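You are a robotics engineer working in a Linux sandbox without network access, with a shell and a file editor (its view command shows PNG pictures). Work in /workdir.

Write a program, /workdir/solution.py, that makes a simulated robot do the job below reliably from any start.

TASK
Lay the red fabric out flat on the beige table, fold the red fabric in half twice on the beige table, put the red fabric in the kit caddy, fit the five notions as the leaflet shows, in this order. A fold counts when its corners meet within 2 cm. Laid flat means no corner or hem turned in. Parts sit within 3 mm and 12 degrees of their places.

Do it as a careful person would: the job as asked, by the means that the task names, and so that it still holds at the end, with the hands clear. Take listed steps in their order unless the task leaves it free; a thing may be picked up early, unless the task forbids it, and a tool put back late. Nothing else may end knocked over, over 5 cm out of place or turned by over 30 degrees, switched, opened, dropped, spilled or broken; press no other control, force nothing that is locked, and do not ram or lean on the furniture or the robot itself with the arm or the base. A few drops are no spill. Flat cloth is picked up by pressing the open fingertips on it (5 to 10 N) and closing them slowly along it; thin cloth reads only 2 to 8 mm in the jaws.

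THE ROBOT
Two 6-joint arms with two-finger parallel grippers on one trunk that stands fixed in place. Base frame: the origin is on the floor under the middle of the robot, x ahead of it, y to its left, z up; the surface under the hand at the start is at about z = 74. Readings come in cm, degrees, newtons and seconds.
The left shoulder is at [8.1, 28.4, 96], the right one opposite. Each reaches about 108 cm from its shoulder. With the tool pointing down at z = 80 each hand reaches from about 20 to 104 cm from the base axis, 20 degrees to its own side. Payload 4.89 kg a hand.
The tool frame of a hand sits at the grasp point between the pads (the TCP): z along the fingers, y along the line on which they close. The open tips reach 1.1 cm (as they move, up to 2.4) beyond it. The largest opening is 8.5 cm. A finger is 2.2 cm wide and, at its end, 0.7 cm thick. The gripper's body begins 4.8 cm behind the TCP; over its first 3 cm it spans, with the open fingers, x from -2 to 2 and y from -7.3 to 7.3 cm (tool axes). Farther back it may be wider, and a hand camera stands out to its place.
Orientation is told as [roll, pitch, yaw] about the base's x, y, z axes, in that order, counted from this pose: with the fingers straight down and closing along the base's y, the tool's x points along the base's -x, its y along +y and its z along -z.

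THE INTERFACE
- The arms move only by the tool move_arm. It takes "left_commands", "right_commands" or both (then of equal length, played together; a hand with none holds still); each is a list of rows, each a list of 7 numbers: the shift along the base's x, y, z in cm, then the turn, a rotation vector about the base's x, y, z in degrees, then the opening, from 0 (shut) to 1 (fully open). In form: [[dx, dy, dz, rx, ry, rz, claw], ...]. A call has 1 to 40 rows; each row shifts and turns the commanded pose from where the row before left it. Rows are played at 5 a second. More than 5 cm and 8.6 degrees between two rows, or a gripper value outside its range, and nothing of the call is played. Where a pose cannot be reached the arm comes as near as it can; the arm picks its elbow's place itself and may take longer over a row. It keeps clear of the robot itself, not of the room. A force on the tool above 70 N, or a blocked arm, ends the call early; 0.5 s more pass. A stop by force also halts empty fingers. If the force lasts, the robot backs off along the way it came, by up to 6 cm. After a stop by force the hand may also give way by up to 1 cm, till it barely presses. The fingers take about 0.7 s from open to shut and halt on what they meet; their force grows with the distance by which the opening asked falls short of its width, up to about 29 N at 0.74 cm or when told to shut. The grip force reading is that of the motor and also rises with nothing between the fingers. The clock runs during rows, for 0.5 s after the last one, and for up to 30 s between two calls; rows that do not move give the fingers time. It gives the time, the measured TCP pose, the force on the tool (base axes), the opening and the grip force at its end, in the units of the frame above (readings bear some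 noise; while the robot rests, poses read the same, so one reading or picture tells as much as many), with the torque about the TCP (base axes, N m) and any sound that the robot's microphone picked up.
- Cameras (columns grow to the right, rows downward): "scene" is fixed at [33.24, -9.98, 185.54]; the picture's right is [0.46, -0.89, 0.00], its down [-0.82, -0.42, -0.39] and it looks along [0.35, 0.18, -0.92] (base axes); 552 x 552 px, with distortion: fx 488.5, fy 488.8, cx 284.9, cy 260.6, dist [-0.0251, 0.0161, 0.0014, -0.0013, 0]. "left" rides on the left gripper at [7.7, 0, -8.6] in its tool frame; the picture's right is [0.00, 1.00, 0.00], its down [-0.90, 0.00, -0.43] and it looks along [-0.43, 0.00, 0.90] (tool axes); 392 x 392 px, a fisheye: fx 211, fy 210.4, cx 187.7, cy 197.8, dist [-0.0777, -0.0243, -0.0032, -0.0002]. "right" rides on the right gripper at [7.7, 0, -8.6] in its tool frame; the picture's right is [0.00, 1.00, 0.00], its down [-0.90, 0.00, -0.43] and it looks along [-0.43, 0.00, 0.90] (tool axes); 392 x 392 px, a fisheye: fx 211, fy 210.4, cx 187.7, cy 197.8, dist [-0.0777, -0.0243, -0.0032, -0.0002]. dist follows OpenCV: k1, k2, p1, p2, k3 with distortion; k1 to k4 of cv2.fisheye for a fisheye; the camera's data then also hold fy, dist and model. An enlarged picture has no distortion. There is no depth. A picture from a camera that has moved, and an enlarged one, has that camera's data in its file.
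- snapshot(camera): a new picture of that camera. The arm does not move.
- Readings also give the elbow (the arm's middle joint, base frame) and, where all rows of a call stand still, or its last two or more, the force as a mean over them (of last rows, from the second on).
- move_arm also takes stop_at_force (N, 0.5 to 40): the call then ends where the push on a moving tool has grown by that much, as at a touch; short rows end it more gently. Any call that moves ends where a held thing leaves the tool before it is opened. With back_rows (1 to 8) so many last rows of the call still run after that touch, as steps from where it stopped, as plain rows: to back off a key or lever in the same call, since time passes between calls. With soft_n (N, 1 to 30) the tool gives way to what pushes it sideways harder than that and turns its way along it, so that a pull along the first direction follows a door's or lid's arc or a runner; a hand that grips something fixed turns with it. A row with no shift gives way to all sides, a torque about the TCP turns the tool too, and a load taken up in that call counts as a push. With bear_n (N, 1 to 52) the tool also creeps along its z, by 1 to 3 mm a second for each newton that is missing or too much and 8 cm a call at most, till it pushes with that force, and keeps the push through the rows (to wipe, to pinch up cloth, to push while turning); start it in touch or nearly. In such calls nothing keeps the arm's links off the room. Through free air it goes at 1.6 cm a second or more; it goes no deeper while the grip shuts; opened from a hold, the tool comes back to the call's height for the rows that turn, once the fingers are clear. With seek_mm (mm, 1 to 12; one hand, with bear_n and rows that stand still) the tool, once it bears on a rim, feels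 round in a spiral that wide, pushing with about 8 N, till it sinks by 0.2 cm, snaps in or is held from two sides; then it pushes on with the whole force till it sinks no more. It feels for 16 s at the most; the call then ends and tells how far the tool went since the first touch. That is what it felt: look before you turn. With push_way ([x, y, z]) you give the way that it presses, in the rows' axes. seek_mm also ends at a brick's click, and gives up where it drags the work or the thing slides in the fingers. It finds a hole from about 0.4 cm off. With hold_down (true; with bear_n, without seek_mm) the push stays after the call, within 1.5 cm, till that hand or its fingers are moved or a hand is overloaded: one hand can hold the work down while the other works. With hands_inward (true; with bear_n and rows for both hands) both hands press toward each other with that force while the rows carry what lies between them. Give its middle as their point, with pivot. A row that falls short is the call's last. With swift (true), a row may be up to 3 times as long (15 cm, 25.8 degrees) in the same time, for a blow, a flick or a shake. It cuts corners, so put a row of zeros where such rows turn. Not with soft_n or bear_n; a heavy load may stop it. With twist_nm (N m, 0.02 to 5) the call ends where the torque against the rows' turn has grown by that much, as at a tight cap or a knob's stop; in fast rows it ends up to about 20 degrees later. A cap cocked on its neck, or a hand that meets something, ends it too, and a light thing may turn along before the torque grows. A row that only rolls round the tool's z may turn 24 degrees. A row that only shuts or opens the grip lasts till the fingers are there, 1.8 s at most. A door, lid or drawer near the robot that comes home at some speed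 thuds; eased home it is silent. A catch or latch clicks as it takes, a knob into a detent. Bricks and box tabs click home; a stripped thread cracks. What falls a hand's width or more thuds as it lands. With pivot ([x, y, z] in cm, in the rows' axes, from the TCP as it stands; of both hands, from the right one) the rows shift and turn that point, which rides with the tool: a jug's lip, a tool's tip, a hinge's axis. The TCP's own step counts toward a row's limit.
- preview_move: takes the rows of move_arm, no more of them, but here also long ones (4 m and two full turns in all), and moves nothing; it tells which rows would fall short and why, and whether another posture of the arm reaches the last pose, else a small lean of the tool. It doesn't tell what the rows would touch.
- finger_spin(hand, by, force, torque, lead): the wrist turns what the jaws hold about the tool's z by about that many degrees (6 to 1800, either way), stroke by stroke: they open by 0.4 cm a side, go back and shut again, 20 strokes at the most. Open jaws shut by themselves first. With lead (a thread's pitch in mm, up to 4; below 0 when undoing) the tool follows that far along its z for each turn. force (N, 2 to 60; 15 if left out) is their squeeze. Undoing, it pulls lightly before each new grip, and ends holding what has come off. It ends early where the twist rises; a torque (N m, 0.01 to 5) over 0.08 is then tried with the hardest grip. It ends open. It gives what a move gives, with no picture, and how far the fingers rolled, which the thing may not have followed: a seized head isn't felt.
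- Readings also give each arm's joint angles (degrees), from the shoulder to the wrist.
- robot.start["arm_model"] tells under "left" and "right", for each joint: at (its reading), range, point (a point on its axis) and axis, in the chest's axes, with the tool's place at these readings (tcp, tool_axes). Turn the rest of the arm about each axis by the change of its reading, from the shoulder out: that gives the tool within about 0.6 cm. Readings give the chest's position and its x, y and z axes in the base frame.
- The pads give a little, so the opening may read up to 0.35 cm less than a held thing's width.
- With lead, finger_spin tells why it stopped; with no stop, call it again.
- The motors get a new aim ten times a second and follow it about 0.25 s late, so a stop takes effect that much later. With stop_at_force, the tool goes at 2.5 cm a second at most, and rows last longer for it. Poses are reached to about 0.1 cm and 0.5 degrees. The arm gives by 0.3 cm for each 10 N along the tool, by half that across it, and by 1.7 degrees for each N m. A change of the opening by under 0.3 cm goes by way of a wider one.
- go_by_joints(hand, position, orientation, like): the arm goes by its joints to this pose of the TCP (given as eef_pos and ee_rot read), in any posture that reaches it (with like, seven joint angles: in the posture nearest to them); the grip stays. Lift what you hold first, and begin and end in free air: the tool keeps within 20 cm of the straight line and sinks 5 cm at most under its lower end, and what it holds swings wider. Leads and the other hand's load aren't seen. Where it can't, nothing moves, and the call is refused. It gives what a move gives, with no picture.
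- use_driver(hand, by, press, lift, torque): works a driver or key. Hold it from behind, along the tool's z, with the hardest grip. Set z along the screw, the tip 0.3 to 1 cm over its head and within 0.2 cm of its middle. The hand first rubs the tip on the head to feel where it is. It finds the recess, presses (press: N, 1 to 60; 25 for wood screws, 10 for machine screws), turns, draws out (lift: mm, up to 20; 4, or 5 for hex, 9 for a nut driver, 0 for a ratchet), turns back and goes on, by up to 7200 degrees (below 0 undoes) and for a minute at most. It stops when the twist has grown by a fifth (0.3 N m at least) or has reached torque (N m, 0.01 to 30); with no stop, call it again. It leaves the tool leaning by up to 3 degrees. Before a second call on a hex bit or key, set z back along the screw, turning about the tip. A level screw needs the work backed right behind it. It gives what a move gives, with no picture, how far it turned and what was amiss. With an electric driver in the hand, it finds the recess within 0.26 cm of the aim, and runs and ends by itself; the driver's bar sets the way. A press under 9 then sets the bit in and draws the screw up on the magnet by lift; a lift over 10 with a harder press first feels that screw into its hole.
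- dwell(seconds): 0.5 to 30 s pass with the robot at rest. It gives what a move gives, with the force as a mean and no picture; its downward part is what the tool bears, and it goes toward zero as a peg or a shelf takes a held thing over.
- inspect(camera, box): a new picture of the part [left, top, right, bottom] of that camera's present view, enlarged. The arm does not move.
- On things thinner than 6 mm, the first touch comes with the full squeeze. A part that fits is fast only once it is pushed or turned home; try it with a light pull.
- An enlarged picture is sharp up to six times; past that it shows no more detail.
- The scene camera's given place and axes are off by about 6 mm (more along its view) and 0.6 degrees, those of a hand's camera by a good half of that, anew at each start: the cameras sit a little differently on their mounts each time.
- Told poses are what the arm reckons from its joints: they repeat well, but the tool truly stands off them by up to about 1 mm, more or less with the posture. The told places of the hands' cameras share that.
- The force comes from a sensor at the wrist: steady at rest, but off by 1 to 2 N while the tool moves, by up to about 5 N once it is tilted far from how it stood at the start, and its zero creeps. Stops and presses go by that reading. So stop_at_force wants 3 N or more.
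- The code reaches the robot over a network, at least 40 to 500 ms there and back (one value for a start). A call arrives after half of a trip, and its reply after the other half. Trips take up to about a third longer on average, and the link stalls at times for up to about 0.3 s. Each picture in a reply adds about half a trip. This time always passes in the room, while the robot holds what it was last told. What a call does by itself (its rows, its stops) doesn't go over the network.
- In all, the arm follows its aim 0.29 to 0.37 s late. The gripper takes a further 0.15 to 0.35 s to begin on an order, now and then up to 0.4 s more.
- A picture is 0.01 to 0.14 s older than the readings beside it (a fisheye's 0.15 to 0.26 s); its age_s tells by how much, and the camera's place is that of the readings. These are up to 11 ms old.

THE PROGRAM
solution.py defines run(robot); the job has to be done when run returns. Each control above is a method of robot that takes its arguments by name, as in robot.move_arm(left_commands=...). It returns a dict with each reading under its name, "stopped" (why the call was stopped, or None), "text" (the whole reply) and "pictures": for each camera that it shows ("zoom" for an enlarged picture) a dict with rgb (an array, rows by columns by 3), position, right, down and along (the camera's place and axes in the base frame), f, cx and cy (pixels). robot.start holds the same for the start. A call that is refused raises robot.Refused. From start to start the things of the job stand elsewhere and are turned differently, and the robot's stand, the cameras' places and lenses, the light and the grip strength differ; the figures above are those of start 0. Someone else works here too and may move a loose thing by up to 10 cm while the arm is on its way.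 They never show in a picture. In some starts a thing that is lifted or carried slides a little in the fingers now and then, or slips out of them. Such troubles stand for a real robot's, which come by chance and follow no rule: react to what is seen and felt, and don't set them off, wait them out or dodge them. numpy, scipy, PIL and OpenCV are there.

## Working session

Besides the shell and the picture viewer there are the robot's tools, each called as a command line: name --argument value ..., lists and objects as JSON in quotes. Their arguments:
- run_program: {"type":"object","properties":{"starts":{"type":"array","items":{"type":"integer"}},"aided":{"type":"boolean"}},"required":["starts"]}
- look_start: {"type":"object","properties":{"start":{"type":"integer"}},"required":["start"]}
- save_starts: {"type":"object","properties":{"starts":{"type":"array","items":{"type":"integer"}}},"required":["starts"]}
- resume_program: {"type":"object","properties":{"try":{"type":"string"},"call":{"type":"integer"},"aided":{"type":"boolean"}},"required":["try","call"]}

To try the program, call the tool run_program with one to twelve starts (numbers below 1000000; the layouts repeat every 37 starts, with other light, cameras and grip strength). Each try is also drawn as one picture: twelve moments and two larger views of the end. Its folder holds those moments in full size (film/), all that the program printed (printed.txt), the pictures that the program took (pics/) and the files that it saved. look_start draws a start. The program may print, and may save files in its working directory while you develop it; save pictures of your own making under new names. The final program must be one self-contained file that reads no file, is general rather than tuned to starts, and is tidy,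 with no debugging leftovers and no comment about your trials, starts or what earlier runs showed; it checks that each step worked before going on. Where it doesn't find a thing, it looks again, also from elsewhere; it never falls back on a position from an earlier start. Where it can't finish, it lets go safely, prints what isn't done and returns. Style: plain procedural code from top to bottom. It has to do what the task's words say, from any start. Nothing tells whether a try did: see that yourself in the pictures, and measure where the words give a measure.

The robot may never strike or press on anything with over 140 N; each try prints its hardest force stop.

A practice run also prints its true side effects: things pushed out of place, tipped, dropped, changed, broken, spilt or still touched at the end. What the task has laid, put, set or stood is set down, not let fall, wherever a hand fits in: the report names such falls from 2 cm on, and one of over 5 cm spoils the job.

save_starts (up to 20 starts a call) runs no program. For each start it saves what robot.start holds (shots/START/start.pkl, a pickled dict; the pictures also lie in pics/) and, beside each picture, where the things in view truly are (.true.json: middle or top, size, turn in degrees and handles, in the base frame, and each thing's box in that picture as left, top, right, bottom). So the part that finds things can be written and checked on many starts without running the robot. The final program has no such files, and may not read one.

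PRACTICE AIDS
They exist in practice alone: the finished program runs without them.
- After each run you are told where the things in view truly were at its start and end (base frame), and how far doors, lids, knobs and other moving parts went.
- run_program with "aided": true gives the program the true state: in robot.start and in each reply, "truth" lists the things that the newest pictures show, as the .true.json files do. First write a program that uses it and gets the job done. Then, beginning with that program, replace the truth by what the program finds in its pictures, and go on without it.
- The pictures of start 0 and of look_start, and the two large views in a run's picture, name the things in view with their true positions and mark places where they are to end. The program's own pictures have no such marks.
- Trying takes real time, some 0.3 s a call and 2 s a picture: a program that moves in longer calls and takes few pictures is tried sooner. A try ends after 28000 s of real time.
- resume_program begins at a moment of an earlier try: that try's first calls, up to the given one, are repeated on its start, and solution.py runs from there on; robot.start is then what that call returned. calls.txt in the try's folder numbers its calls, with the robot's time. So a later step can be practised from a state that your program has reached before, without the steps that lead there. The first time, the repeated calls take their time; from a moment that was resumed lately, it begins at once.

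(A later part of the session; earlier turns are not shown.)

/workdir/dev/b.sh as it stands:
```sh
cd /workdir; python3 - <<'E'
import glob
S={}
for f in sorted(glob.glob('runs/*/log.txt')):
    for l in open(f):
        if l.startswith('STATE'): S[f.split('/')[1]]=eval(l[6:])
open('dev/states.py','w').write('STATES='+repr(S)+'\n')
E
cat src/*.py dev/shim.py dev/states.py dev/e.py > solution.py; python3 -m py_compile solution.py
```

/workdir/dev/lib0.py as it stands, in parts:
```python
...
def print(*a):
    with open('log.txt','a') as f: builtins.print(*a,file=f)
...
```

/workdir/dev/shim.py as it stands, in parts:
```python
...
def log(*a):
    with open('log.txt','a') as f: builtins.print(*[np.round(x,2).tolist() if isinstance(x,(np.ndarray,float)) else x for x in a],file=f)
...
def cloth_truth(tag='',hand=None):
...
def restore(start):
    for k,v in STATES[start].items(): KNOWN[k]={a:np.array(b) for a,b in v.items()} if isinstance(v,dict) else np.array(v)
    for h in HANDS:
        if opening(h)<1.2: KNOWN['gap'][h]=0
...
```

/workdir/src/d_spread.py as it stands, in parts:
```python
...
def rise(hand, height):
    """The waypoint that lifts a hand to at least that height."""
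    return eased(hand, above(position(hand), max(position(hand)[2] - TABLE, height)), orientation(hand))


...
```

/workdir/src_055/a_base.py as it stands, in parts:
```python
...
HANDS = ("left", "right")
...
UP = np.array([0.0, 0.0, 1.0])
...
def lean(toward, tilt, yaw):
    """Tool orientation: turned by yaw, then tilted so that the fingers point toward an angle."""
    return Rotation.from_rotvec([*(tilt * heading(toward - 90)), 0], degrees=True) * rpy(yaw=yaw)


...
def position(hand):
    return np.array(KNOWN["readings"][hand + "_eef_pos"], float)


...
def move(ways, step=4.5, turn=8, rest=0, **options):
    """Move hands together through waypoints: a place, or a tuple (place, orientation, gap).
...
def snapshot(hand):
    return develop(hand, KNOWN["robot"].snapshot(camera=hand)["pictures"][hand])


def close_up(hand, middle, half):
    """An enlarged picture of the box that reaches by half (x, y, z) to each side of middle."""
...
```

```bash
cd /workdir && awk '/#189 /,/#214 /' runs/055_start77/log.txt | cut -c1-240 | head -10; grep -n -A32 "look#189" runs/055_start77/log.txt | cut -c1-250
```

```text
TRUE look#189 area 1268 [[69.6, -46.2, 74.1], [70.7, -0.8, 74.1], [41.2, -0.3, 73.8], [41.9, -45.4, 71.4]] 30:27.8 21:29.5 32:45.2 01:45.4 31:53.2 02:54.0 0.98 74.8
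  #190 t=368 l9 [55.81, 28.26, 104.0] [-0.1, -0.1, 0.1] F[0.3, -0.1, 0.2] o8.53 r9 [55.64, -57.75, 103.94] [0.2, 0.1, 0.2] F[0.4, 0.1, -0.3] o8.53
  preview right hand would fall short: row 4, 5, 6, 7, 8, 9, 10, 11, 12, 13 (row 4: the arm would meet the robot's body; short by 0.8 cm and 2.0 degrees; another posture of the arm
  preview right hand would fall short: row 4, 5, 6, 7, 8, 9, 10, 11, 12, 13 (row 4: the arm would meet the robot's body; short by 1.0 cm and 3.0 degrees; another posture of the arm
  preview right hand would fall short: row 5, 6, 7, 8, 9, 10, 11, 12, 13 (row 5: the arm would meet the robot's body; short by 7.5 cm and 25.0 degrees; another posture of the arm r
  preview right hand would fall short: row 5, 6, 7, 8, 9, 10, 11, 12 (row 5: the arm would meet the robot's body; short by 6.9 cm and 21.0 degrees; another posture of the arm reach
  preview right hand would fall short: row 5, 6, 7, 8, 9, 10, 11, 12 (row 5: the arm would meet the robot's body; short by 4.8 cm and 17.0 degrees; another posture of the arm reach
  preview right hand would fall short: row 6, 11 (row 6: the arm would meet the robot's body; short by 2.7 cm and 0.0 degrees; another posture of the arm reaches the last pose)
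  preview right hand would fall short: row 5, 6, 7, 8, 9, 10, 11, 12, 13 (row 5: the arm would meet the robot's body; short by 6.8 cm and 21.0 degrees; another posture of the arm r
  preview right hand would fall short: row 5, 6, 7, 8, 9, 10, 11, 12, 13 (row 5: the arm would meet the robot's body; short by 7.0 cm and 21.0 degrees; another posture of the arm r
152:TRUE look#189 area 1268 [[69.6, -46.2, 74.1], [70.7, -0.8, 74.1], [41.2, -0.3, 73.8], [41.9, -45.4, 71.4]] 30:27.8 21:29.5 32:45.2 01:45.4 31:53.2 02:54.0 0.98 74.8
153-  #190 t=368 l9 [55.81, 28.26, 104.0] [-0.1, -0.1, 0.1] F[0.3, -0.1, 0.2] o8.53 r9 [55.64, -57.75, 103.94] [0.2, 0.1, 0.2] F[0.4, 0.1, -0.3] o8.53
154-  preview right hand would fall short: row 4, 5, 6, 7, 8, 9, 10, 11, 12, 13 (row 4: the arm would meet the robot's body; short by 0.8 cm and 2.0 degrees; another posture of the arm
155-  preview right hand would fall short: row 4, 5, 6, 7, 8, 9, 10, 11, 12, 13 (row 4: the arm would meet the robot's body; short by 1.0 cm and 3.0 degrees; another posture of the arm
156-  preview right hand would fall short: row 5, 6, 7, 8, 9, 10, 11, 12, 13 (row 5: the arm would meet the robot's body; short by 7.5 cm and 25.0 degrees; another posture of the arm r
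157-  preview right hand would fall short: row 5, 6, 7, 8, 9, 10, 11, 12 (row 5: the arm would meet the robot's body; short by 6.9 cm and 21.0 degrees; another posture of the arm reach
158-  preview right hand would fall short: row 5, 6, 7, 8, 9, 10, 11, 12 (row 5: the arm would meet the robot's body; short by 4.8 cm and 17.0 degrees; another posture of the arm reach
159-  preview right hand would fall short: row 6, 11 (row 6: the arm would meet the robot's body; short by 2.7 cm and 0.0 degrees; another posture of the arm reaches the last pose)
160-  preview right hand would fall short: row 5, 6, 7, 8, 9, 10, 11, 12, 13 (row 5: the arm would meet the robot's body; short by 6.8 cm and 21.0 degrees; another posture of the arm r
161-  preview right hand would fall short: row 5, 6, 7, 8, 9, 10, 11, 12, 13 (row 5: the arm would meet the robot's body; short by 7.0 cm and 21.0 degrees; another posture of the arm r
162-  preview right hand would fall short: row 5, 6, 7, 8, 9, 10, 11, 12, 13 (row 5: the arm would meet the robot's body; short by 5.5 cm and 18.0 degrees; another posture of the arm r
163-  preview right hand would fall short: row 5, 6, 7, 11, 12 (row 5: the arm would meet the robot's body; short by 2.7 cm and 8.0 degrees; another posture of the arm reaches the last
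164-  preview right hand would fall short: row 5, 6, 7, 8, 9, 11, 12 (row 5: the arm would meet the robot's body; short by 2.8 cm and 10.0 degrees; another posture of the arm reaches t
165-  #204 t=374 l20 [40.53, -3.92, 80.46] [45.1, 0.2, -90.0] F[-1.2, -0.2, 1.2] o5.98 r20 [40.88, -42.25, 80.49] [-47.9, 33.8, 58.1] F[0.0, 1.0, 1.6] o5.98
166-  #205 t=379 l18 [44.81, -3.85, 78.22] [45.1, 0.1, -90.0] F[-1.9, 0.5, 0.8] o5.98 r18 [45.17, -42.29, 78.2] [-47.9, 33.8, 58.6] F[-0.2, 0.8, 0.6] o5.98
167-  #206 t=382 l12 [42.39, -3.74, 76.48] [44.8, -0.3, -90.0] F[-1.2, -0.4, 1.5] o0.17 r12 [42.49, -41.91, 76.77] [-47.9, 33.7, 58.1] F[0.4, 0.9, 0.9] o0.00
168-  #207 t=382 l16 [42.39, -3.74, 76.48] [44.8, -0.3, -90.0] F[-1.2, 0.1, 1.5] o0.17 r16 [42.49, -41.91, 76.77] [-48.0, 33.7, 58.1] F[0.1, 1.1, 0.9] o0.00 stopped in row 1 (right hand): the held thing left the tool; the commanded pose is now the me
169-  #208 t=386 l15 [40.5, -3.79, 80.39] [45.0, 0.0, -90.1] F[-1.0, -0.3, 1.1] o6.05 r15 [40.82, -42.27, 80.48] [-48.1, 33.7, 58.4] F[0.3, 0.9, 0.6] o6.05
170-> scoop #208 t386 {'left': ['..', '..'], 'right': ['..', '..']} -> False 
171-  #209 t=391 l20 [55.81, 28.32, 103.98] [-0.3, 0.1, 0.2] F[0.5, -0.5, -0.1] o8.53 r20 [40.8, -42.3, 90.03] [-47.8, 33.8, 58.2] F[-0.3, 0.9, 0.9] o6.05
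172-  #211 t=396 r19 [65.79, -23.74, 103.94] [-0.1, -0.1, 0.0] F[0.5, -0.2, -0.1] o8.53
173-TRUE look#212 area 1248 [[69.6, -46.2, 74.1], [70.3, -0.7, 74.1], [41.2, -0.6, 72.8], [42.7, -45.3, 71.2]] 30:27.1 21:29.1 32:44.8 01:45.5 31:52.5 02:53.7 0.97 74.8
174-> has_size #212 t396 .. 46.0 15.0 -> False [[45.63, 28.91], [90.51, 44.91, 27.55], 1247.72]
175-> has_size #212 t396 .. 46.0 15.0 -> False [[45.63, 28.91], [90.51, 44.91, 27.55], 1247.72]
176-> has_size #212 t396 .. 46.0 15.0 -> False [[45.63, 28.91], [90.51, 44.91, 27.55], 1247.72]
177-> has_size #212 t396 .. 23.0 15.0 -> False [[45.63, 28.91], [90.51, 44.91, 27.55], 1247.72]
178-  #213 t=397 l2 [55.68, 28.28, 103.99] [0.2, -0.2, 0.1] F[0.9, 0.1, -0.1] o8.53 r2 [65.78, -23.74, 103.94] [-0.1, -0.1, 0.0] F[0.4, -0.2, -0.2] o8.53
179-  #215 t=398 r3 [65.71, -23.71, 104.01] [-0.1, -0.1, 0.0] F[0.8, -0.2, 0.1] o8.53
180-TRUE look#216 area 1251 [[69.6, -46.2, 74.1], [70.3, -0.7, 74.1], [41.2, -0.6, 72.8], [42.7, -45.3, 71.2]] 30:27.1 21:29.1 32:44.8 01:45.5 31:52.5 02:53.7 0.97 74.8
181-  #217 t=401 r9 [55.66, -57.73, 103.97] [0.1, -0.1, 0.0] F[0.3, 0.0, -0.2] o8.53
182-  #218 t=404 l14 [66.43, -2.86, 77.79] [0.0, 0.0, -45.2] F[0.4, -0.1, 0.6] o0.00
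183-  #219 t=407 l9 [66.47, -2.88, 76.55] [0.0, 0.0, -45.2] F[0.8, -0.1, 1.4] o0.00 stopped in row 8 (left hand): the force on the tool changed by as much as was asked; the commanded pose now lies on the row's line, as far along as th
184-  #220 t=410 r11 [65.81, -43.56, 77.76] [0.1, 0.1, 45.0] F[0.6, -0.4, 0.1] o0.00
```

```bash
cd /workdir && sed -n 141,152p runs/055_start77/log.txt | cut -c1-230; sed -n 418,428p runs/055_start77/log.txt | cut -c1-230; grep STATE runs/055_start77/log.txt | cut -c1-200; cat dev/fab.py
```

```text
TRUE look#178 area 1318 [[76.1, -44.9, 74.1], [76.7, 0.5, 74.1], [47.2, 0.8, 74.1], [46.8, -44.6, 74.1]] 30:29.3 21:29.5 32:45.4 01:45.4 31:54.1 02:54.1 1.0 74.8
> spread_fabric #178 t343 -> .. [[61.76, -21.94], -0.37, 28.87, 45.02]
  #179 t=346 r9 [55.75, -57.75, 103.94] [0.2, 0.1, 0.1] F[0.8, 0.1, 0.1] o8.47
  #180 t=349 l13 [51.03, -1.31, 77.79] [-0.3, 0.0, -45.2] F[0.2, -0.6, 0.2] o0.00
  #181 t=351 l9 [51.09, -1.36, 76.53] [-0.3, 0.0, -45.2] F[0.9, -0.1, 1.5] o0.00 stopped in row 7 (left hand): the force on the tool changed by as much as was asked; the commanded pose now lies on the row's line, as far along as t
  #182 t=354 r11 [50.76, -42.34, 77.77] [0.1, 0.2, 45.2] F[0.2, -0.4, 0.4] o0.00
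  #183 t=356 r9 [50.72, -42.34, 76.54] [0.1, 0.2, 45.1] F[-0.2, -0.6, 1.6] o0.00 stopped in row 7 (right hand): the force on the tool changed by as much as was asked; the commanded pose now lies on the row's line, as far along as 
  #184 t=359 l9 [45.62, -0.72, 76.52] [-0.3, -0.2, -44.7] F[1.4, -1.5, 3.2] o0.00 r9 [45.72, -42.63, 76.51] [0.0, 0.0, 45.1] F[2.1, 1.6, 5.4] o0.00
  #185 t=360 l2 [45.64, -0.73, 80.38] [-0.3, -0.2, -44.7] F[0.7, 0.1, -0.3] o0.00 r2 [45.56, -42.63, 80.37] [0.0, 0.2, 45.1] F[0.3, -0.3, -0.5] o0.00
  #186 t=363 l11 [55.65, 28.36, 104.02] [0.1, 0.3, 0.1] F[0.4, -0.2, 0.0] o8.53 r11 [45.6, -42.65, 90.0] [0.1, 0.2, 45.1] F[0.3, 0.1, -0.1] o0.00
  #188 t=366 r9 [65.7, -23.63, 103.99] [-0.4, -0.2, 0.2] F[0.1, -0.4, 0.0] o8.53
TRUE look#189 area 1268 [[69.6, -46.2, 74.1], [70.7, -0.8, 74.1], [41.2, -0.3, 73.8], [41.9, -45.4, 71.4]] 30:27.8 21:29.5 32:45.2 01:45.4 31:53.2 02:54.0 0.98 74.8
> spread_fabric #458 t852 -> .. [[61.18, -22.17], 0.77, 28.92, 45.0]
  #459 t=855 r9 [55.71, -57.73, 104.03] [0.2, 0.0, 0.0] F[0.5, -0.6, -0.1] o8.47
  #460 t=858 l13 [50.03, -1.83, 77.82] [-0.2, -0.1, -44.8] F[0.3, -0.1, 0.1] o0.00
  #461 t=860 l9 [50.05, -1.8, 76.53] [-0.2, 0.0, -44.8] F[0.1, 0.2, 1.2] o0.00 stopped in row 7 (left hand): the force on the tool changed by as much as was asked; the commanded pose now lies on the row's line, as far along as th
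  #462 t=863 r11 [50.6, -42.73, 77.77] [-0.2, 0.1, 44.8] F[0.8, -0.9, 0.0] o0.00
  #463 t=865 r9 [50.63, -42.83, 76.54] [-0.3, 0.1, 44.8] F[1.0, -0.6, 1.3] o0.00 stopped in row 7 (right hand): the force on the tool changed by as much as was asked; the commanded pose now lies on the row's line, as far along as 
  #464 t=868 l9 [45.67, -0.75, 76.52] [-0.2, -0.3, -45.3] F[1.0, -1.1, 3.3] o0.00 r9 [45.75, -42.64, 76.52] [0.0, -0.2, 44.3] F[2.8, 1.2, 5.8] o0.00
  #465 t=869 l2 [45.57, -0.68, 80.38] [-0.2, -0.2, -45.3] F[-0.3, 0.1, 0.0] o0.00 r2 [45.62, -42.67, 80.32] [0.0, 0.0, 44.3] F[0.5, -0.9, -0.3] o0.00
  #466 t=872 l11 [55.82, 28.24, 104.07] [-0.1, 0.2, -0.4] F[0.3, -0.4, 0.1] o8.53 r11 [45.66, -42.7, 90.04] [0.1, 0.0, 44.3] F[1.0, -0.5, -0.1] o0.00
  #468 t=874 r9 [65.7, -23.64, 103.97] [0.2, 0.1, 0.0] F[0.5, -0.8, -0.3] o8.53
TRUE look#469 area 1311 [[71.0, -44.7, 74.1], [71.1, 0.6, 74.1], [41.7, 0.6, 73.9], [41.8, -44.5, 72.9]] 30:29.2 21:29.4 32:45.1 01:45.3 31:53.8 02:54.0 0.99 74.8
STATE {'table': [43.717, -49.691], 'caddy': [60.799, 25.067, -0.061], 'mat': 25.067, 'mount': {'left': [-0.298, 0.036, -0.022, 0.071, 0.188, -0.111], 'right': [-0.155, -0.046, 0.448, -0.134, 0.387, -0
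from t1 import *
# usage: fab.py cols scale run:from:to ...
cols,sc=int(sys.argv[1]),float(sys.argv[2])
ims=[];lab=[]
for a in sys.argv[3:]:
    r,lo,hi=a.split(':'); r='runs/'+r
    for p in sorted(lds(r,'fab'),key=lambda p:p['call']):
        if int(lo)<=p['call']<=int(hi):
            T=np.array(p['known']['table']); ims.append(draw(p,p['line'],T,sc)[:int(48*sc)]); lab.append(r.split('start')[-1]+' #%d'%p['call'])
mont(ims,cols,'v/a.png',lab)
```

```bash
cd /workdir && sed -n 180,188p runs/055_start77/calls.txt | cut -c1-200; cat > dev/e.py <<'E'
def experiment(robot):
    restore('055_start77')
    def see(tag):
        p=snapshot('right'); cloth_truth(tag)
    see('slid')
    for k in range(4):
        move({h:[position(h)+1*UP] for h in HANDS},step=2); see('up%d'%k)
    move({h:[position(h)+6*UP] for h in HANDS}); see('up')
E
bash dev/b.sh
```

```text
180 349.3 s move_arm
181 351.3 s move_arm
182 354.3 s move_arm
183 356.3 s move_arm
184 358.9 s move_arm
185 360.0 s move_arm
186 362.9 s move_arm
187 363.0 s preview_move
188 365.5 s move_arm
```

resume_program --try "055_start77" --call 184 --aided true

```text
start 77: the program ran to its end; ended at 365 s after 13 calls; force stops 0; side effects: none; picture: runs/056_start77/film.png
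truly, at the start (base frame, cm): red fabric middle [64.8, -15.5, 76.2], its own corners [[72.5, -21.1, 74.3], [65.8, -5.2, 74.6], [66.6, -17.5, 78.7], [63.0, -31.8, 74.1]], 21% lying open; beige table top [86.5, 22.0, 74.0], turned 90.0 degrees; kit caddy top [75.3, 25.0, 75.1], turned -90.0 degrees; fabric glue pen middle [50.3, 44.6, 75.0], turned -166.0 degrees; round tape measure middle [50.8, 30.8, 75.4], turned -90.0 degrees; brass thimble middle [52.3, 47.8, 75.1], turned 164.0 degrees; pincushion middle [50.8, 17.9, 76.3], turned -90.0 degrees; chalk liner middle [52.9, 0.9, 77.0], turned 167.0 degrees; kit caddy middle [71.2, 25.0, 76.0], turned -90.0 degrees; black class mat middle [66.0, 25.0, 74.1], turned -90.0 degrees
truly, at the end (base frame, cm): red fabric middle [55.7, -23.3, 74.0], its own corners [[69.6, -46.2, 74.1], [70.7, -0.8, 74.1], [41.2, -0.4, 73.6], [41.6, -45.2, 71.6]], 98% lying open; beige table top [86.5, 22.0, 74.0], turned 90.0 degrees; kit caddy top [75.4, 25.0, 75.1], turned -90.0 degrees; fabric glue pen middle [50.3, 44.6, 75.0], turned -166.0 degrees; pincushion middle [50.8, 17.9, 76.3], turned -90.0 degrees; black class mat middle [66.0, 25.0, 74.1], turned -90.0 degrees; kit caddy middle [71.2, 25.0, 76.0], turned -90.0 degrees
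```

```bash
cd /workdir && cut -c1-220 runs/056_start77/log.txt; ls runs/056_start77/pics; python3 - <<'E'
from PIL import Image
import glob
fs=sorted(glob.glob('runs/056_start77/pics/*right.png'))
ims=[Image.open(f).convert('RGB') for f in fs][-6:]
W=Image.new('RGB',(392*3,392*2))
for i,m in enumerate(ims): W.paste(m,((i%3)*392,(i//3)*392))
W.save('v/a.png')
E
```

```text
TRUE slid [[71.2, -44.4, 74.1], [71.3, 0.8, 74.1], [41.8, 1.0, 73.4], [41.8, -44.8, 74.4]] 30:29.4 21:29.5 32:45.8 01:45.2 31:54.3 02:54.1 1.0 74.8
  #4 t=360 l1 [45.62, -0.72, 77.33] [-0.3, -0.1, -44.7] F[0.9, 0.0, 0.1] o0.00 r1 [45.57, -42.64, 77.32] [0.1, 0.2, 45.1] F[0.3, -0.3, -0.9] o0.00
TRUE up0 [[71.1, -44.5, 74.1], [71.3, 0.8, 74.1], [41.7, 0.9, 74.0], [41.6, -44.6, 75.3]] 30:29.5 21:29.6 32:45.5 01:45.3 31:54.3 02:54.1 1.0 75.6
  #6 t=361 l1 [45.61, -0.7, 78.37] [-0.3, -0.1, -44.7] F[0.6, 0.0, -0.1] o0.00 r1 [45.6, -42.64, 78.37] [0.1, 0.2, 45.1] F[0.3, -0.3, -0.7] o0.00
TRUE up1 [[71.0, -44.5, 74.1], [71.3, 0.8, 74.1], [41.7, 0.9, 74.0], [42.5, -44.9, 74.0]] 30:28.5 21:29.6 32:45.8 01:45.3 31:54.0 02:54.0 1.0 76.6
  #8 t=362 l1 [45.61, -0.71, 79.36] [-0.3, -0.1, -44.7] F[0.2, -0.2, -0.5] o0.00 r1 [45.58, -42.64, 79.33] [0.0, 0.2, 45.1] F[0.1, -0.6, -0.5] o0.00
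TRUE up2 [[70.9, -44.8, 74.1], [71.2, 0.6, 74.1], [41.6, 0.7, 74.0], [42.2, -45.0, 75.4]] 30:28.7 21:29.6 32:45.7 01:45.4 31:54.1 02:54.1 0.99 77.5
  #10 t=363 l1 [45.61, -0.68, 80.43] [-0.3, -0.2, -44.7] F[-0.1, 0.0, -0.3] o0.00 r1 [45.58, -42.63, 80.36] [0.1, 0.2, 45.1] F[0.3, -0.1, -0.3] o0.00
TRUE up3 [[70.7, -45.0, 74.1], [71.1, 0.4, 74.1], [41.6, 0.5, 74.0], [42.2, -45.0, 76.6]] 30:28.6 21:29.5 32:45.6 01:45.4 31:53.9 02:54.0 1.0 78.5
  #12 t=364 l2 [45.65, -0.69, 86.36] [-0.3, -0.2, -44.7] F[0.7, 0.0, -0.7] o0.00 r2 [45.57, -42.64, 86.33] [0.0, 0.2, 45.1] F[0.5, -0.8, -0.2] o0.00
TRUE up [[69.6, -46.2, 74.1], [70.7, -0.8, 74.1], [41.2, -0.3, 73.7], [42.4, -45.2, 71.2]] 30:27.4 21:29.5 32:45.0 01:45.4 31:52.7 02:54.0 0.98 74.8
real 449.75 sim 364.4
221_left.json
221_left.png
222_right.json
222_right.png
223_right.json
223_right.png
225_right.json
225_right.png
227_right.json
227_right.png
229_right.json
229_right.png
231_right.json
231_right.png
233_right.json
233_right.png
```

View /workdir/v/a.png

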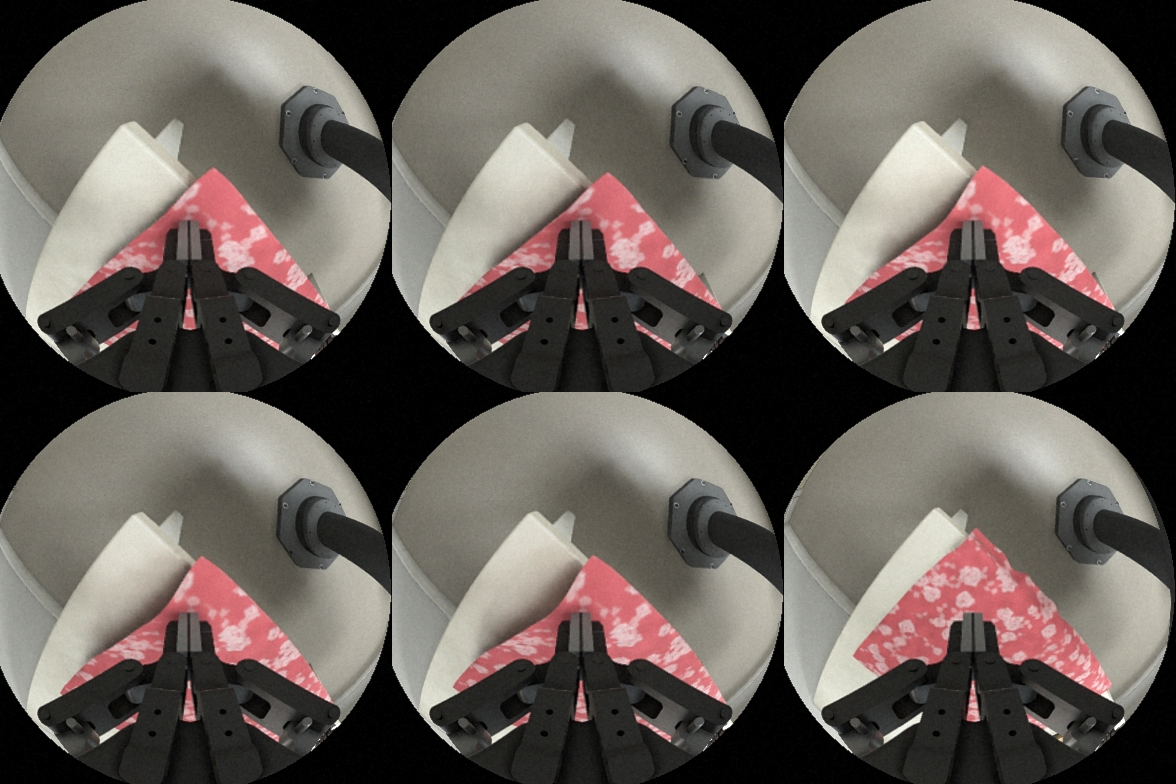

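```bash
cd /workdir && cat > dev/e.py <<'E'
def experiment(robot):
    restore('055_start77')
    def see(tag):
        p=snapshot('right'); cloth_truth(tag)
    see('slid')
    move({h:[(position(h)+0.4*UP,None,0.8)] for h in HANDS},rest=3); see('open')
    move({h:[position(h)+4*UP] for h in HANDS},step=2); see('up')
    move({h:[position(h)+6*UP] for h in HANDS}); see('up')
E
bash dev/b.sh
```

```text
(no output)
```

resume_program --try "055_start77" --call 184 --aided true

```text
start 77: the program ran to its end; ended at 363 s after 9 calls; force stops 0; side effects: none; picture: runs/057_start77/film.png
truly, at the start (base frame, cm): red fabric middle [64.8, -15.5, 76.2], its own corners [[72.5, -21.1, 74.3], [65.8, -5.2, 74.6], [66.6, -17.5, 78.7], [63.0, -31.8, 74.1]], 21% lying open; beige table top [86.5, 22.0, 74.0], turned 90.0 degrees; kit caddy top [75.3, 25.0, 75.1], turned -90.0 degrees; fabric glue pen middle [50.3, 44.6, 75.0], turned -166.0 degrees; round tape measure middle [50.8, 30.8, 75.4], turned -90.0 degrees; brass thimble middle [52.3, 47.8, 75.1], turned 164.0 degrees; pincushion middle [50.8, 17.9, 76.3], turned -90.0 degrees; chalk liner middle [52.9, 0.9, 77.0], turned 167.0 degrees; kit caddy middle [71.2, 25.0, 76.0], turned -90.0 degrees; black class mat middle [66.0, 25.0, 74.1], turned -90.0 degrees
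truly, at the end (base frame, cm): red fabric middle [55.0, -24.5, 73.9], its own corners [[68.4, -47.7, 74.1], [70.3, -2.2, 74.1], [41.4, -1.2, 72.3], [41.9, -46.1, 69.9]], 95% lying open; beige table top [86.5, 22.0, 74.0], turned 90.0 degrees; kit caddy top [75.4, 25.0, 75.1], turned -90.0 degrees; fabric glue pen middle [50.3, 44.6, 75.0], turned -166.0 degrees; pincushion middle [50.8, 17.9, 76.3], turned -90.0 degrees; black class mat middle [66.0, 25.0, 74.1], turned -90.0 degrees; kit caddy middle [71.2, 25.0, 76.0], turned -90.0 degrees
```

```bash
cd /workdir && cut -c1-220 runs/057_start77/log.txt
```

```text
TRUE slid [[71.2, -44.4, 74.1], [71.3, 0.8, 74.1], [41.8, 1.0, 73.4], [41.8, -44.8, 74.4]] 30:29.4 21:29.5 32:45.8 01:45.2 31:54.3 02:54.1 1.0 74.8
  #4 t=361 l4 [45.6, -0.7, 76.77] [-0.3, -0.2, -44.7] F[0.8, 0.2, 0.1] o0.82 r4 [45.56, -42.63, 76.73] [0.0, 0.0, 45.1] F[0.4, -0.1, -0.7] o0.82
TRUE open [[71.2, -44.4, 74.1], [71.2, 0.8, 74.1], [41.6, 0.7, 74.0], [41.7, -44.7, 73.9]] 30:29.5 21:29.6 32:45.4 01:45.2 31:54.2 02:53.9 1.0 74.8
  #6 t=362 l2 [45.66, -0.74, 80.82] [-0.3, -0.2, -44.7] F[0.2, 0.0, -0.4] o0.82 r2 [45.53, -42.61, 80.75] [-0.1, 0.0, 45.1] F[0.2, 0.2, -0.5] o0.82
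TRUE up [[70.5, -45.1, 74.1], [71.1, 0.3, 74.1], [41.6, 0.6, 74.0], [42.1, -44.9, 76.9]] 30:28.5 21:29.5 32:45.6 01:45.4 31:53.8 02:54.1 0.99 78.6
  #8 t=363 l2 [45.63, -0.72, 86.73] [-0.3, 0.0, -44.7] F[0.4, -0.3, -0.6] o0.82 r2 [45.59, -42.64, 86.8] [-0.1, 0.0, 45.1] F[0.4, 0.1, 0.1] o0.82
TRUE up [[68.4, -47.7, 74.1], [70.3, -2.2, 74.1], [41.4, -1.2, 72.3], [43.1, -46.0, 69.7]] 30:25.7 21:29.0 32:44.9 01:45.5 31:51.7 02:53.8 0.94 74.8
real 16.41 sim 363.2
```

```bash
cd /workdir && cat > dev/sn.py <<'E'
import glob,re,sys,numpy as np
for f in sorted(glob.glob('runs/*/log.txt')):
    r=f.split('/')[1]
    if int(r[:3])<int(sys.argv[1]): continue
    L=open(f).read().split('\n'); T=None; out=[]
    for i,l in enumerate(L):
        if l.startswith('STATE'): T=np.array(eval(l[6:])['table'])
        if l.startswith('> spread_fabric') and T is not None:
            F=''
            for m in L[i+1:]:
                g=re.findall(r'F\[[-\d., ]*, ([-\d.]+)\]',m)
                if len(g)==2 and not F: F='/'.join(g)
                if m.startswith('TRUE look'):
                    C=np.array(eval(re.search(r'\[\[.*\]\]',m).group(0))); C=C[np.argsort(-C[:,0])]; far=C[:2][np.argsort(-C[:2,1])]; near=C[2:][np.argsort(-C[2:,1])]
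                    out.append('[%.1f %.1f y%.1f z%.1f %.1f F%s]'%(*(far[:,0]-T[0]),far[:,1].mean()-T[1],*(near[:,2]-74),F)); break
    if out: print(r,*out)
E
python3 dev/sn.py 40
```

```text
040_start38 [26.4 27.9 y27.2 z0.0 -0.7 F5.3/3.7]
040_start40 [27.8 28.0 y28.2 z-1.0 -1.0 F3.5/3.3]
040_start41 [27.5 27.0 y27.5 z-0.7 -1.4 F3.8/4.3]
040_start42 [28.2 27.7 y28.0 z-0.8 0.4 F3.6/3.5]
040_start46 [27.6 26.8 y28.3 z-1.1 -1.2 F4.4/2.8]
040_start48 [27.7 27.7 y28.1 z-1.2 -0.7 F4.3/1.4]
040_start50 [27.9 27.7 y27.7 z-0.2 0.8 F4.6/4.4]
040_start51 [27.7 27.9 y27.7 z-0.8 -0.2 F4.7/3.1]
040_start53 [27.5 27.8 y27.6 z-0.7 -0.2 F3.5/2.9]
040_start54 [27.5 27.6 y27.7 z-0.7 -0.3 F3.9/2.9]
045_start39 [27.3 28.0 y27.9 z-1.1 -0.9 F2.1/4.2]
045_start40 [27.1 27.5 y27.6 z-0.2 -0.2 F3.0/5.2]
045_start43 [27.7 27.9 y27.9 z-0.6 -0.7 F3.3/5.3]
045_start44 [27.8 27.9 y28.2 z-0.9 1.8 F3.1/3.8]
045_start45 [28.0 27.6 y27.7 z-0.2 1.6 F2.8/4.8] [27.8 28.0 y27.7 z0.4 0.0 F2.7/4.4]
045_start47 [27.6 26.9 y28.4 z-0.1 0.1 F3.5/4.8]
045_start51 [27.8 28.0 y28.1 z-0.9 -0.2 F3.6/5.0]
045_start52 [27.9 27.2 y28.5 z0.1 -0.7 F2.4/5.5]
045_start54 [27.0 27.9 y28.4 z0.6 1.6 F2.4/3.9]
045_start55 [27.4 27.7 y27.8 z-0.9 -0.8 F2.7/3.7]
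045_start56 [26.7 26.5 y26.6 z-1.7 -1.9 F3.1/5.6] [27.6 27.8 y28.0 z-0.6 -0.5 F3.2/5.9]
055_start74 [27.7 27.5 y27.9 z-0.3 -0.8 F1.9/5.6]
055_start76 [27.4 27.2 y28.0 z-0.3 0.2 F3.3/4.8]
055_start77 [27.0 25.9 y26.2 z-0.2 -2.6 F3.2/5.4] [27.2 26.4 y26.5 z-0.1 -2.4 F3.2/5.2] [27.1 26.0 y26.1 z-0.2 -2.8 F3.3/5.8] [27.1 26.1 y26.2 z-0.2 -2.6 F3.7/4.9] [27.4 27.3 y27.6 z-0.1 -1.1 F3.3/5.8]
055_start78 [27.3 27.6 y28.2 z-0.3 -1.1 F2.9/4.3]
055_start79 [26.9 27.4 y27.8 z-0.5 -1.1 F3.1/4.6]
055_start82 [27.2 27.1 y28.1 z-0.4 -0.3 F2.9/5.6]
055_start83 [27.5 27.5 y28.2 z-0.5 -0.7 F2.7/5.7] [27.8 27.5 y28.3 z-0.6 -1.1 F3.0/5.0]
055_start85 [27.0 27.9 y28.2 z-0.1 -0.9 F2.5/6.0]
055_start86 [27.4 27.7 y27.8 z0.2 -0.7 F3.8/4.0]
055_start87 [28.0 27.9 y27.9 z-0.3 0.5 F2.9/5.4]
055_start89 [28.0 27.5 y28.1 z-0.4 -0.3 F3.0/4.0]
055_start90 [31.5 27.0 y24.8 z2.2 -0.3 F-0.3/4.6] [27.2 27.6 y27.7 z1.2 -0.1 F1.5/4.2]
```

```bash
cd /workdir && cat > dev/e.py <<'E'
def experiment(robot):
    restore('055_start77')
    def see(tag):
        p=snapshot('right'); cloth_truth(tag)
    move({h:[(position(h)+0.4*UP,None,3)] for h in HANDS},rest=3); see('open')
    move({h:[position(h)+3*UP] for h in HANDS},step=2); see('up')
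    close_up('right',position('right')-2.4*UP,(2,2,1))
    move({'left':[rise('left',12),(position('right')+(0,22,5),lean(-90,50,-90),8.5)]},rest=2)
    close_up('left',position('right')-2.4*UP,(2.5,2.5,2))
E
bash dev/b.sh
```

```text
(no output)
```

resume_program --try "055_start77" --call 184 --aided true

```text
start 77: the program ran to its end; ended at 366 s after 9 calls; force stops 0; side effects: none; picture: runs/058_start77/film.png
truly, at the start (base frame, cm): red fabric middle [64.8, -15.5, 76.2], its own corners [[72.5, -21.1, 74.3], [65.8, -5.2, 74.6], [66.6, -17.5, 78.7], [63.0, -31.8, 74.1]], 21% lying open; beige table top [86.5, 22.0, 74.0], turned 90.0 degrees; kit caddy top [75.3, 25.0, 75.1], turned -90.0 degrees; fabric glue pen middle [50.3, 44.6, 75.0], turned -166.0 degrees; round tape measure middle [50.8, 30.8, 75.4], turned -90.0 degrees; brass thimble middle [52.3, 47.8, 75.1], turned 164.0 degrees; pincushion middle [50.8, 17.9, 76.3], turned -90.0 degrees; chalk liner middle [52.9, 0.9, 77.0], turned 167.0 degrees; kit caddy middle [71.2, 25.0, 76.0], turned -90.0 degrees; black class mat middle [66.0, 25.0, 74.1], turned -90.0 degrees
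truly, at the end (base frame, cm): red fabric middle [56.5, -21.9, 74.1], its own corners [[70.9, -44.5, 74.1], [71.3, 0.8, 74.1], [41.7, 1.0, 74.0], [41.6, -44.6, 73.8]], 100% lying open; beige table top [86.5, 22.0, 74.0], turned 90.0 degrees; kit caddy top [75.4, 25.0, 75.1], turned -90.0 degrees; pincushion middle [50.8, 17.9, 76.3], turned -90.0 degrees
```

```bash
cd /workdir && cut -c1-220 runs/058_start77/log.txt; python3 - <<'E'
from PIL import Image
import glob
fs=sorted(glob.glob('runs/058_start77/pics/*.png'))[-2:]
print(fs)
ims=[Image.open(f).convert('RGB').resize((560,560)) for f in fs]
W=Image.new('RGB',(1120,560))
for i,m in enumerate(ims): W.paste(m,(i*560,0))
W.save('v/a.png')
E
```

```text
  #3 t=361 l4 [45.61, -0.72, 76.74] [-0.3, -0.2, -44.7] F[0.9, -0.2, 0.2] o2.99 r4 [45.61, -42.62, 76.76] [0.0, 0.0, 45.1] F[0.7, -0.2, -0.9] o2.99
TRUE open [[70.9, -44.5, 74.1], [71.3, 0.8, 74.1], [41.7, 1.0, 74.0], [41.6, -44.6, 73.8]] 30:29.3 21:29.6 32:45.6 01:45.3 31:54.3 02:54.1 1.0 74.8
  #5 t=362 l2 [45.61, -0.72, 79.75] [-0.3, -0.2, -44.7] F[0.8, -0.2, 0.1] o2.99 r2 [45.61, -42.61, 79.78] [-0.1, 0.0, 45.1] F[0.3, 0.0, -0.4] o2.99
TRUE up [[70.9, -44.5, 74.1], [71.3, 0.8, 74.1], [41.7, 1.0, 74.0], [41.6, -44.6, 73.8]] 30:29.3 21:29.6 32:45.6 01:45.3 31:54.3 02:54.1 1.0 74.8
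  #8 t=366 l16 [45.63, -20.57, 84.81] [0.0, -49.7, -90.2] F[2.3, -1.3, 1.2] o8.53
real 18.77 sim 366.0
['runs/058_start77/pics/227_zoom.png', 'runs/058_start77/pics/229_zoom.png']
```

View /workdir/v/a.png

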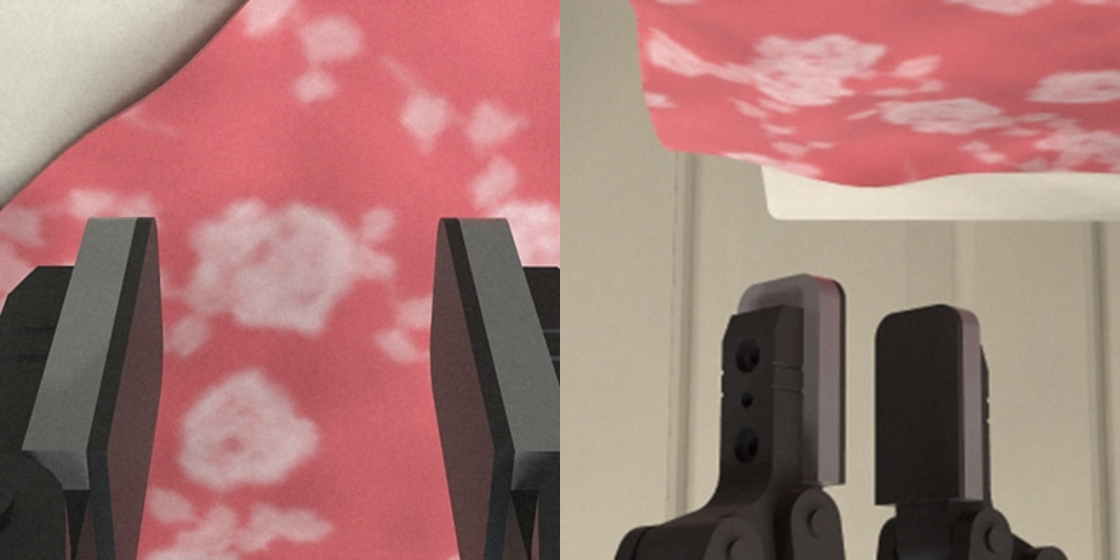

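```bash
cd /workdir && cat > dev/lg.py <<'E'
import sys,re,numpy as np
# usage: lg.py run from to  -> compact looks relative to the table corner
r,lo,hi=sys.argv[1],int(sys.argv[2]),int(sys.argv[3]); T=np.zeros(2)
for l in open('runs/%s/log.txt'%r):
    if l.startswith('STATE'): T=np.array(eval(l[6:])['table']); print('T',T)
    m=re.search(r'#(\d+)',l)
    if not m or not lo<=int(m.group(1))<=hi: continue
    if l.startswith('TRUE look'):
        C=np.array(eval(re.search(r'\[\[.*\]\]',l).group(0)))-[*T,74]
        print('L#%s a%s'%(m.group(1),l.split()[3]),' '.join('(%.1f %.1f %.1f)'%tuple(c) for c in C),*l.split()[-2:])
    elif l.startswith('>') and not l.startswith('> has_size'): print(re.sub(r'\{.*\}','',l.strip())[:130])
    elif len(sys.argv)>4 and l.startswith('  #'): print(l.rstrip()[:170])
E
python3 dev/lg.py 055_start83 150 275; python3 dev/lg.py 055_start90 255 292; python3 dev/lg.py 055_start90 277 287 v | grep '  #'
```

```text
T [ 38.45  -44.926]
L#156 a1256 (23.1 3.6 0.2) (26.8 49.0 0.1) (-3.0 50.1 0.6) (-2.1 7.4 -4.9) 0.9 75.5
L#163 a1207 (23.1 3.6 0.2) (26.8 49.0 0.1) (-2.7 49.9 -0.9) (-2.2 7.4 -4.9) 0.9 75.5
L#174 a1364 (32.0 5.3 0.1) (32.0 50.9 0.1) (2.2 50.5 0.1) (2.8 5.0 0.4) 1.0 74.5
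L#193 a1361 (32.0 5.3 0.1) (32.0 50.8 0.1) (2.2 50.5 0.1) (2.8 5.1 0.4) 1.0 74.4
L#197 a1336 (32.0 5.3 0.1) (32.0 50.8 0.1) (2.2 50.5 0.1) (2.8 5.1 0.4) 1.0 74.4
> spread_fabric #197 t454 -> .. [[55.87, -17.05], 0.32, 29.16, 45.04]
L#207 a1332 (27.5 5.5 0.1) (27.5 50.8 0.1) (-2.2 50.7 -0.5) (-1.8 5.5 -0.7) 0.97 74.4
> scoop #230 t498  -> True
L#237 a705 (26.1 4.7 0.1) (28.0 50.2 0.1) (27.8 50.4 0.4) (28.3 6.1 1.3) 0.51 75.6
L#250 a709 (26.1 4.7 0.1) (28.0 50.2 0.1) (27.6 50.5 0.4) (29.0 6.1 0.7) 0.51 75.5
L#254 a708 (26.1 4.7 0.1) (28.0 50.2 0.1) (27.6 50.5 0.4) (29.0 6.1 0.7) 0.51 75.5
> pinch #258 t569 right  -> True
> catch_lowest_corner #268 t631 left -> True ['c2', [-1.82, 1.71, 1.6], [18.32, 24.96], 0.16]
> hang_between_hands #271 t640 48.92 90 -> 48.92
T [ 58.586 -49.811]
L#257 a1317 (3.6 47.3 2.9) (2.5 5.9 0.1) (32.3 5.2 0.1) (31.9 50.8 0.1) 0.97 76.9
L#276 a1314 (2.3 49.6 2.0) (2.6 5.9 0.1) (32.3 5.3 0.1) (31.2 50.9 0.1) 0.96 76.0
> spread_fabric #276 t638 -> .. [[76.0, -21.59], 0.79, 28.9, 44.98]
L#287 a1331 (2.4 49.1 2.2) (-2.5 5.9 -0.3) (27.0 2.1 0.1) (31.5 47.5 0.1) 0.98 76.2
L#292 a1332 (2.4 49.1 2.2) (-2.5 5.9 -0.3) (27.0 2.1 0.1) (31.5 47.5 0.1) 0.98 76.2
  #277 t=641 r9 [70.55, -57.9, 104.0] [0.3, 0.1, 0.0] F[-0.1, -0.4, -0.2] o8.51
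  #278 t=645 l13 [64.8, -1.3, 77.84] [0.1, 0.1, -45.2] F[0.3, -0.6, -0.3] o0.00
  #279 t=646 l10 [64.9, -1.29, 77.45] [0.2, 0.1, -45.1] F[-0.2, 0.1, -0.4] o0.00 stopped in row 4 (left hand): the force on the tool changed by as much as was asked; the 
  #280 t=650 r11 [65.41, -42.17, 77.85] [0.1, 0.1, 44.8] F[-0.5, -0.1, 0.3] o0.00
  #281 t=652 r10 [65.49, -42.3, 76.52] [0.1, 0.1, 44.8] F[0.1, 0.4, 0.7] o0.00 stopped in row 8 (right hand): the force on the tool changed by as much as was asked; the c
  #282 t=654 l9 [60.44, -0.83, 77.3] [0.2, 0.0, -45.6] F[0.6, -0.2, -0.3] o0.00 r9 [60.58, -42.81, 76.49] [-0.1, -0.2, 44.2] F[1.4, 0.7, 4.6] o0.00
  #283 t=656 l2 [60.45, -0.83, 81.28] [0.2, 0.0, -45.6] F[0.4, 0.2, -0.7] o0.00 r2 [60.44, -42.84, 80.34] [-0.1, -0.1, 44.3] F[-0.6, 0.0, -0.2] o0.00
  #284 t=659 l11 [70.61, 28.24, 104.07] [-0.3, 0.2, -0.3] F[0.3, -0.6, -0.5] o8.51 r11 [60.44, -42.84, 90.01] [0.0, 0.0, 44.3] F[0.1, -0.6, -0.5] o0.00
  #286 t=662 r9 [80.58, -23.75, 104.03] [-0.1, 0.0, 0.1] F[0.1, -0.7, -0.3] o8.51
```

```bash
cd /workdir && python3 dev/ai.py 055 | cut -c1-400 | grep -A1 -E "start(86|74|79|89)|^(86|74|79|89)"; cat dev/ai.py | head -30
```

```text
74 L#47 L#104 Pr0.20 Cl1(45|0.1,2.0|7|0.16) H49 Cr3(50|1.1,1.4|7|0.16) H49 L#142 Pl0.20 H41 L#160 L#167 L#178 L#197 L#208 L#227 Pr0.20 Pl0.16 H43 L#248 L#255 L#266 L#285 FLAT[30:29.3 21:29.5 32:45.4 01:45.3 31:54.1 02:53.9 1.0 74.7] L#296 L#319 L#332 L#340 L#353 L#361 L#379 L#394 L#401 t1093.2 
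      30:0.5 21:0.7 32:0.6 01:1.1 31:0.7 02:1.1 0.26 77.6
--
79 L#47 L#122 L#126 Pr0.20 Cl1(50|0.5,1.4|5|0.20) H49 Cr3(51|1.2,0.8|7|0.17) H49 L#165 Pl0.24 H40 L#182 L#189 L#200 L#204 L#214 L#218 PrX L#228 L#232 L#242 L#246 L#256 L#260 Pl0.24 Pr0.14 H43 L#281 L#288 L#299 L#303 L#313 L#317 Pr0.17 Pl0.20 H42 L#340 L#347 L#358 L#362 L#380 L#384 FLAT[30:29.6 21:29.3 32:45.5 01:45.6 31:54.1 02:54.4 1.0 74.6] L#394 L#398 L#411 L#424 L#428 L#437 L#441 L#454 L#458 L
      30:1.1 21:0.7 32:0.4 01:1.1 31:0.9 02:0.8 0.26 78.1
--
86 L#47 L#105 Pr0.21 Cl1(45|2.5,1.6|3|0.16) H49 Cr3(52|0.9,1.4|5|0.16) H49 L#143 Pl0.21 H42 L#161 Cr3(42|1.6,-1.9|16|0.65) H46 L#183 Cr0(51|0.7,1.1|7|0.16) H49 L#204 Pr0.16 H41 L#221 L#228 L#239 L#258 FLAT[30:29.7 21:29.6 32:45.4 01:45.4 31:53.9 02:54.6 1.0 74.6] L#269 L#285 L#289 L#301 L#309 L#322 L#330 L#348 L#362 L#369 t1074.8 
      30:0.3 21:0.3 32:0.8 01:0.9 31:0.6 02:1.0 0.26 77.1
--
89 L#47 L#86 Pr0.16 Cl1(46|0.2,1.4|6|0.16) H49 Cr3(50|0.2,2.9|6|0.19) H49 L#124 Pl0.19 H40 L#142 L#149 L#160 L#179 FLAT[30:29.3 21:29.6 32:45.3 01:45.4 31:54.4 02:53.8 1.0 74.5] L#190 L#206 L#219 L#227 L#240 L#248 L#266 L#279 L#286 t832.9 
      30:0.5 21:0.7 32:1.0 01:1.6 31:1.4 02:1.3 0.25 77.2
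import sys,glob,re
for r in sorted(glob.glob('/workdir/runs/%s_*'%sys.argv[1])):
    o=[];last=''
    for l in open(r+'/log.txt'):
        if l.startswith('  #'): op=dict(re.findall(r' ([lr])\d+ \[.*? o([\d.]+)',l))
        if l.startswith('> pinch'): w=l.split(); o.append('P%s%s'%(w[4][0],op.get(w[4][0]) if '-> True' in l else 'X'))
        elif l.startswith('> catch'):
            w=l.split(); d=eval(l[l.index('['):]) if '[' in l else ['?',[0]*3,[0,0],0]
            o.append('C%s%s(%.0f|%.1f,%.1f|%.0f|%.2f)%s'%(w[4][0],d[0][1:],hang,(d[1][0]**2+d[1][1]**2)**.5,d[1][2],min(d[2]),d[3],'' if '-> True' in l else 'X'))
        elif l.startswith('TRUE hang'): hang=140-min(c[2] for c in eval(l[l.index('['):l.index(']]')+2]))
        elif l.startswith('> hang_b'): o.append('H%.0f'%float(l.split('->')[1]))
        elif l.startswith('TRUE look'): last=l[l.index(']]')+2:].strip(); o.append('L'+l.split()[1][4:])
        elif 'Error' in l and not l.startswith(' '): o.append(l.strip()[:50])
        elif l.startswith('real'): o.append('t'+l.split()[-1])
        elif l.startswith('> spread'): o.append('FLAT['+last+']')
    print(r.split('start')[1],' '.join(o),'\n     ',last)
```

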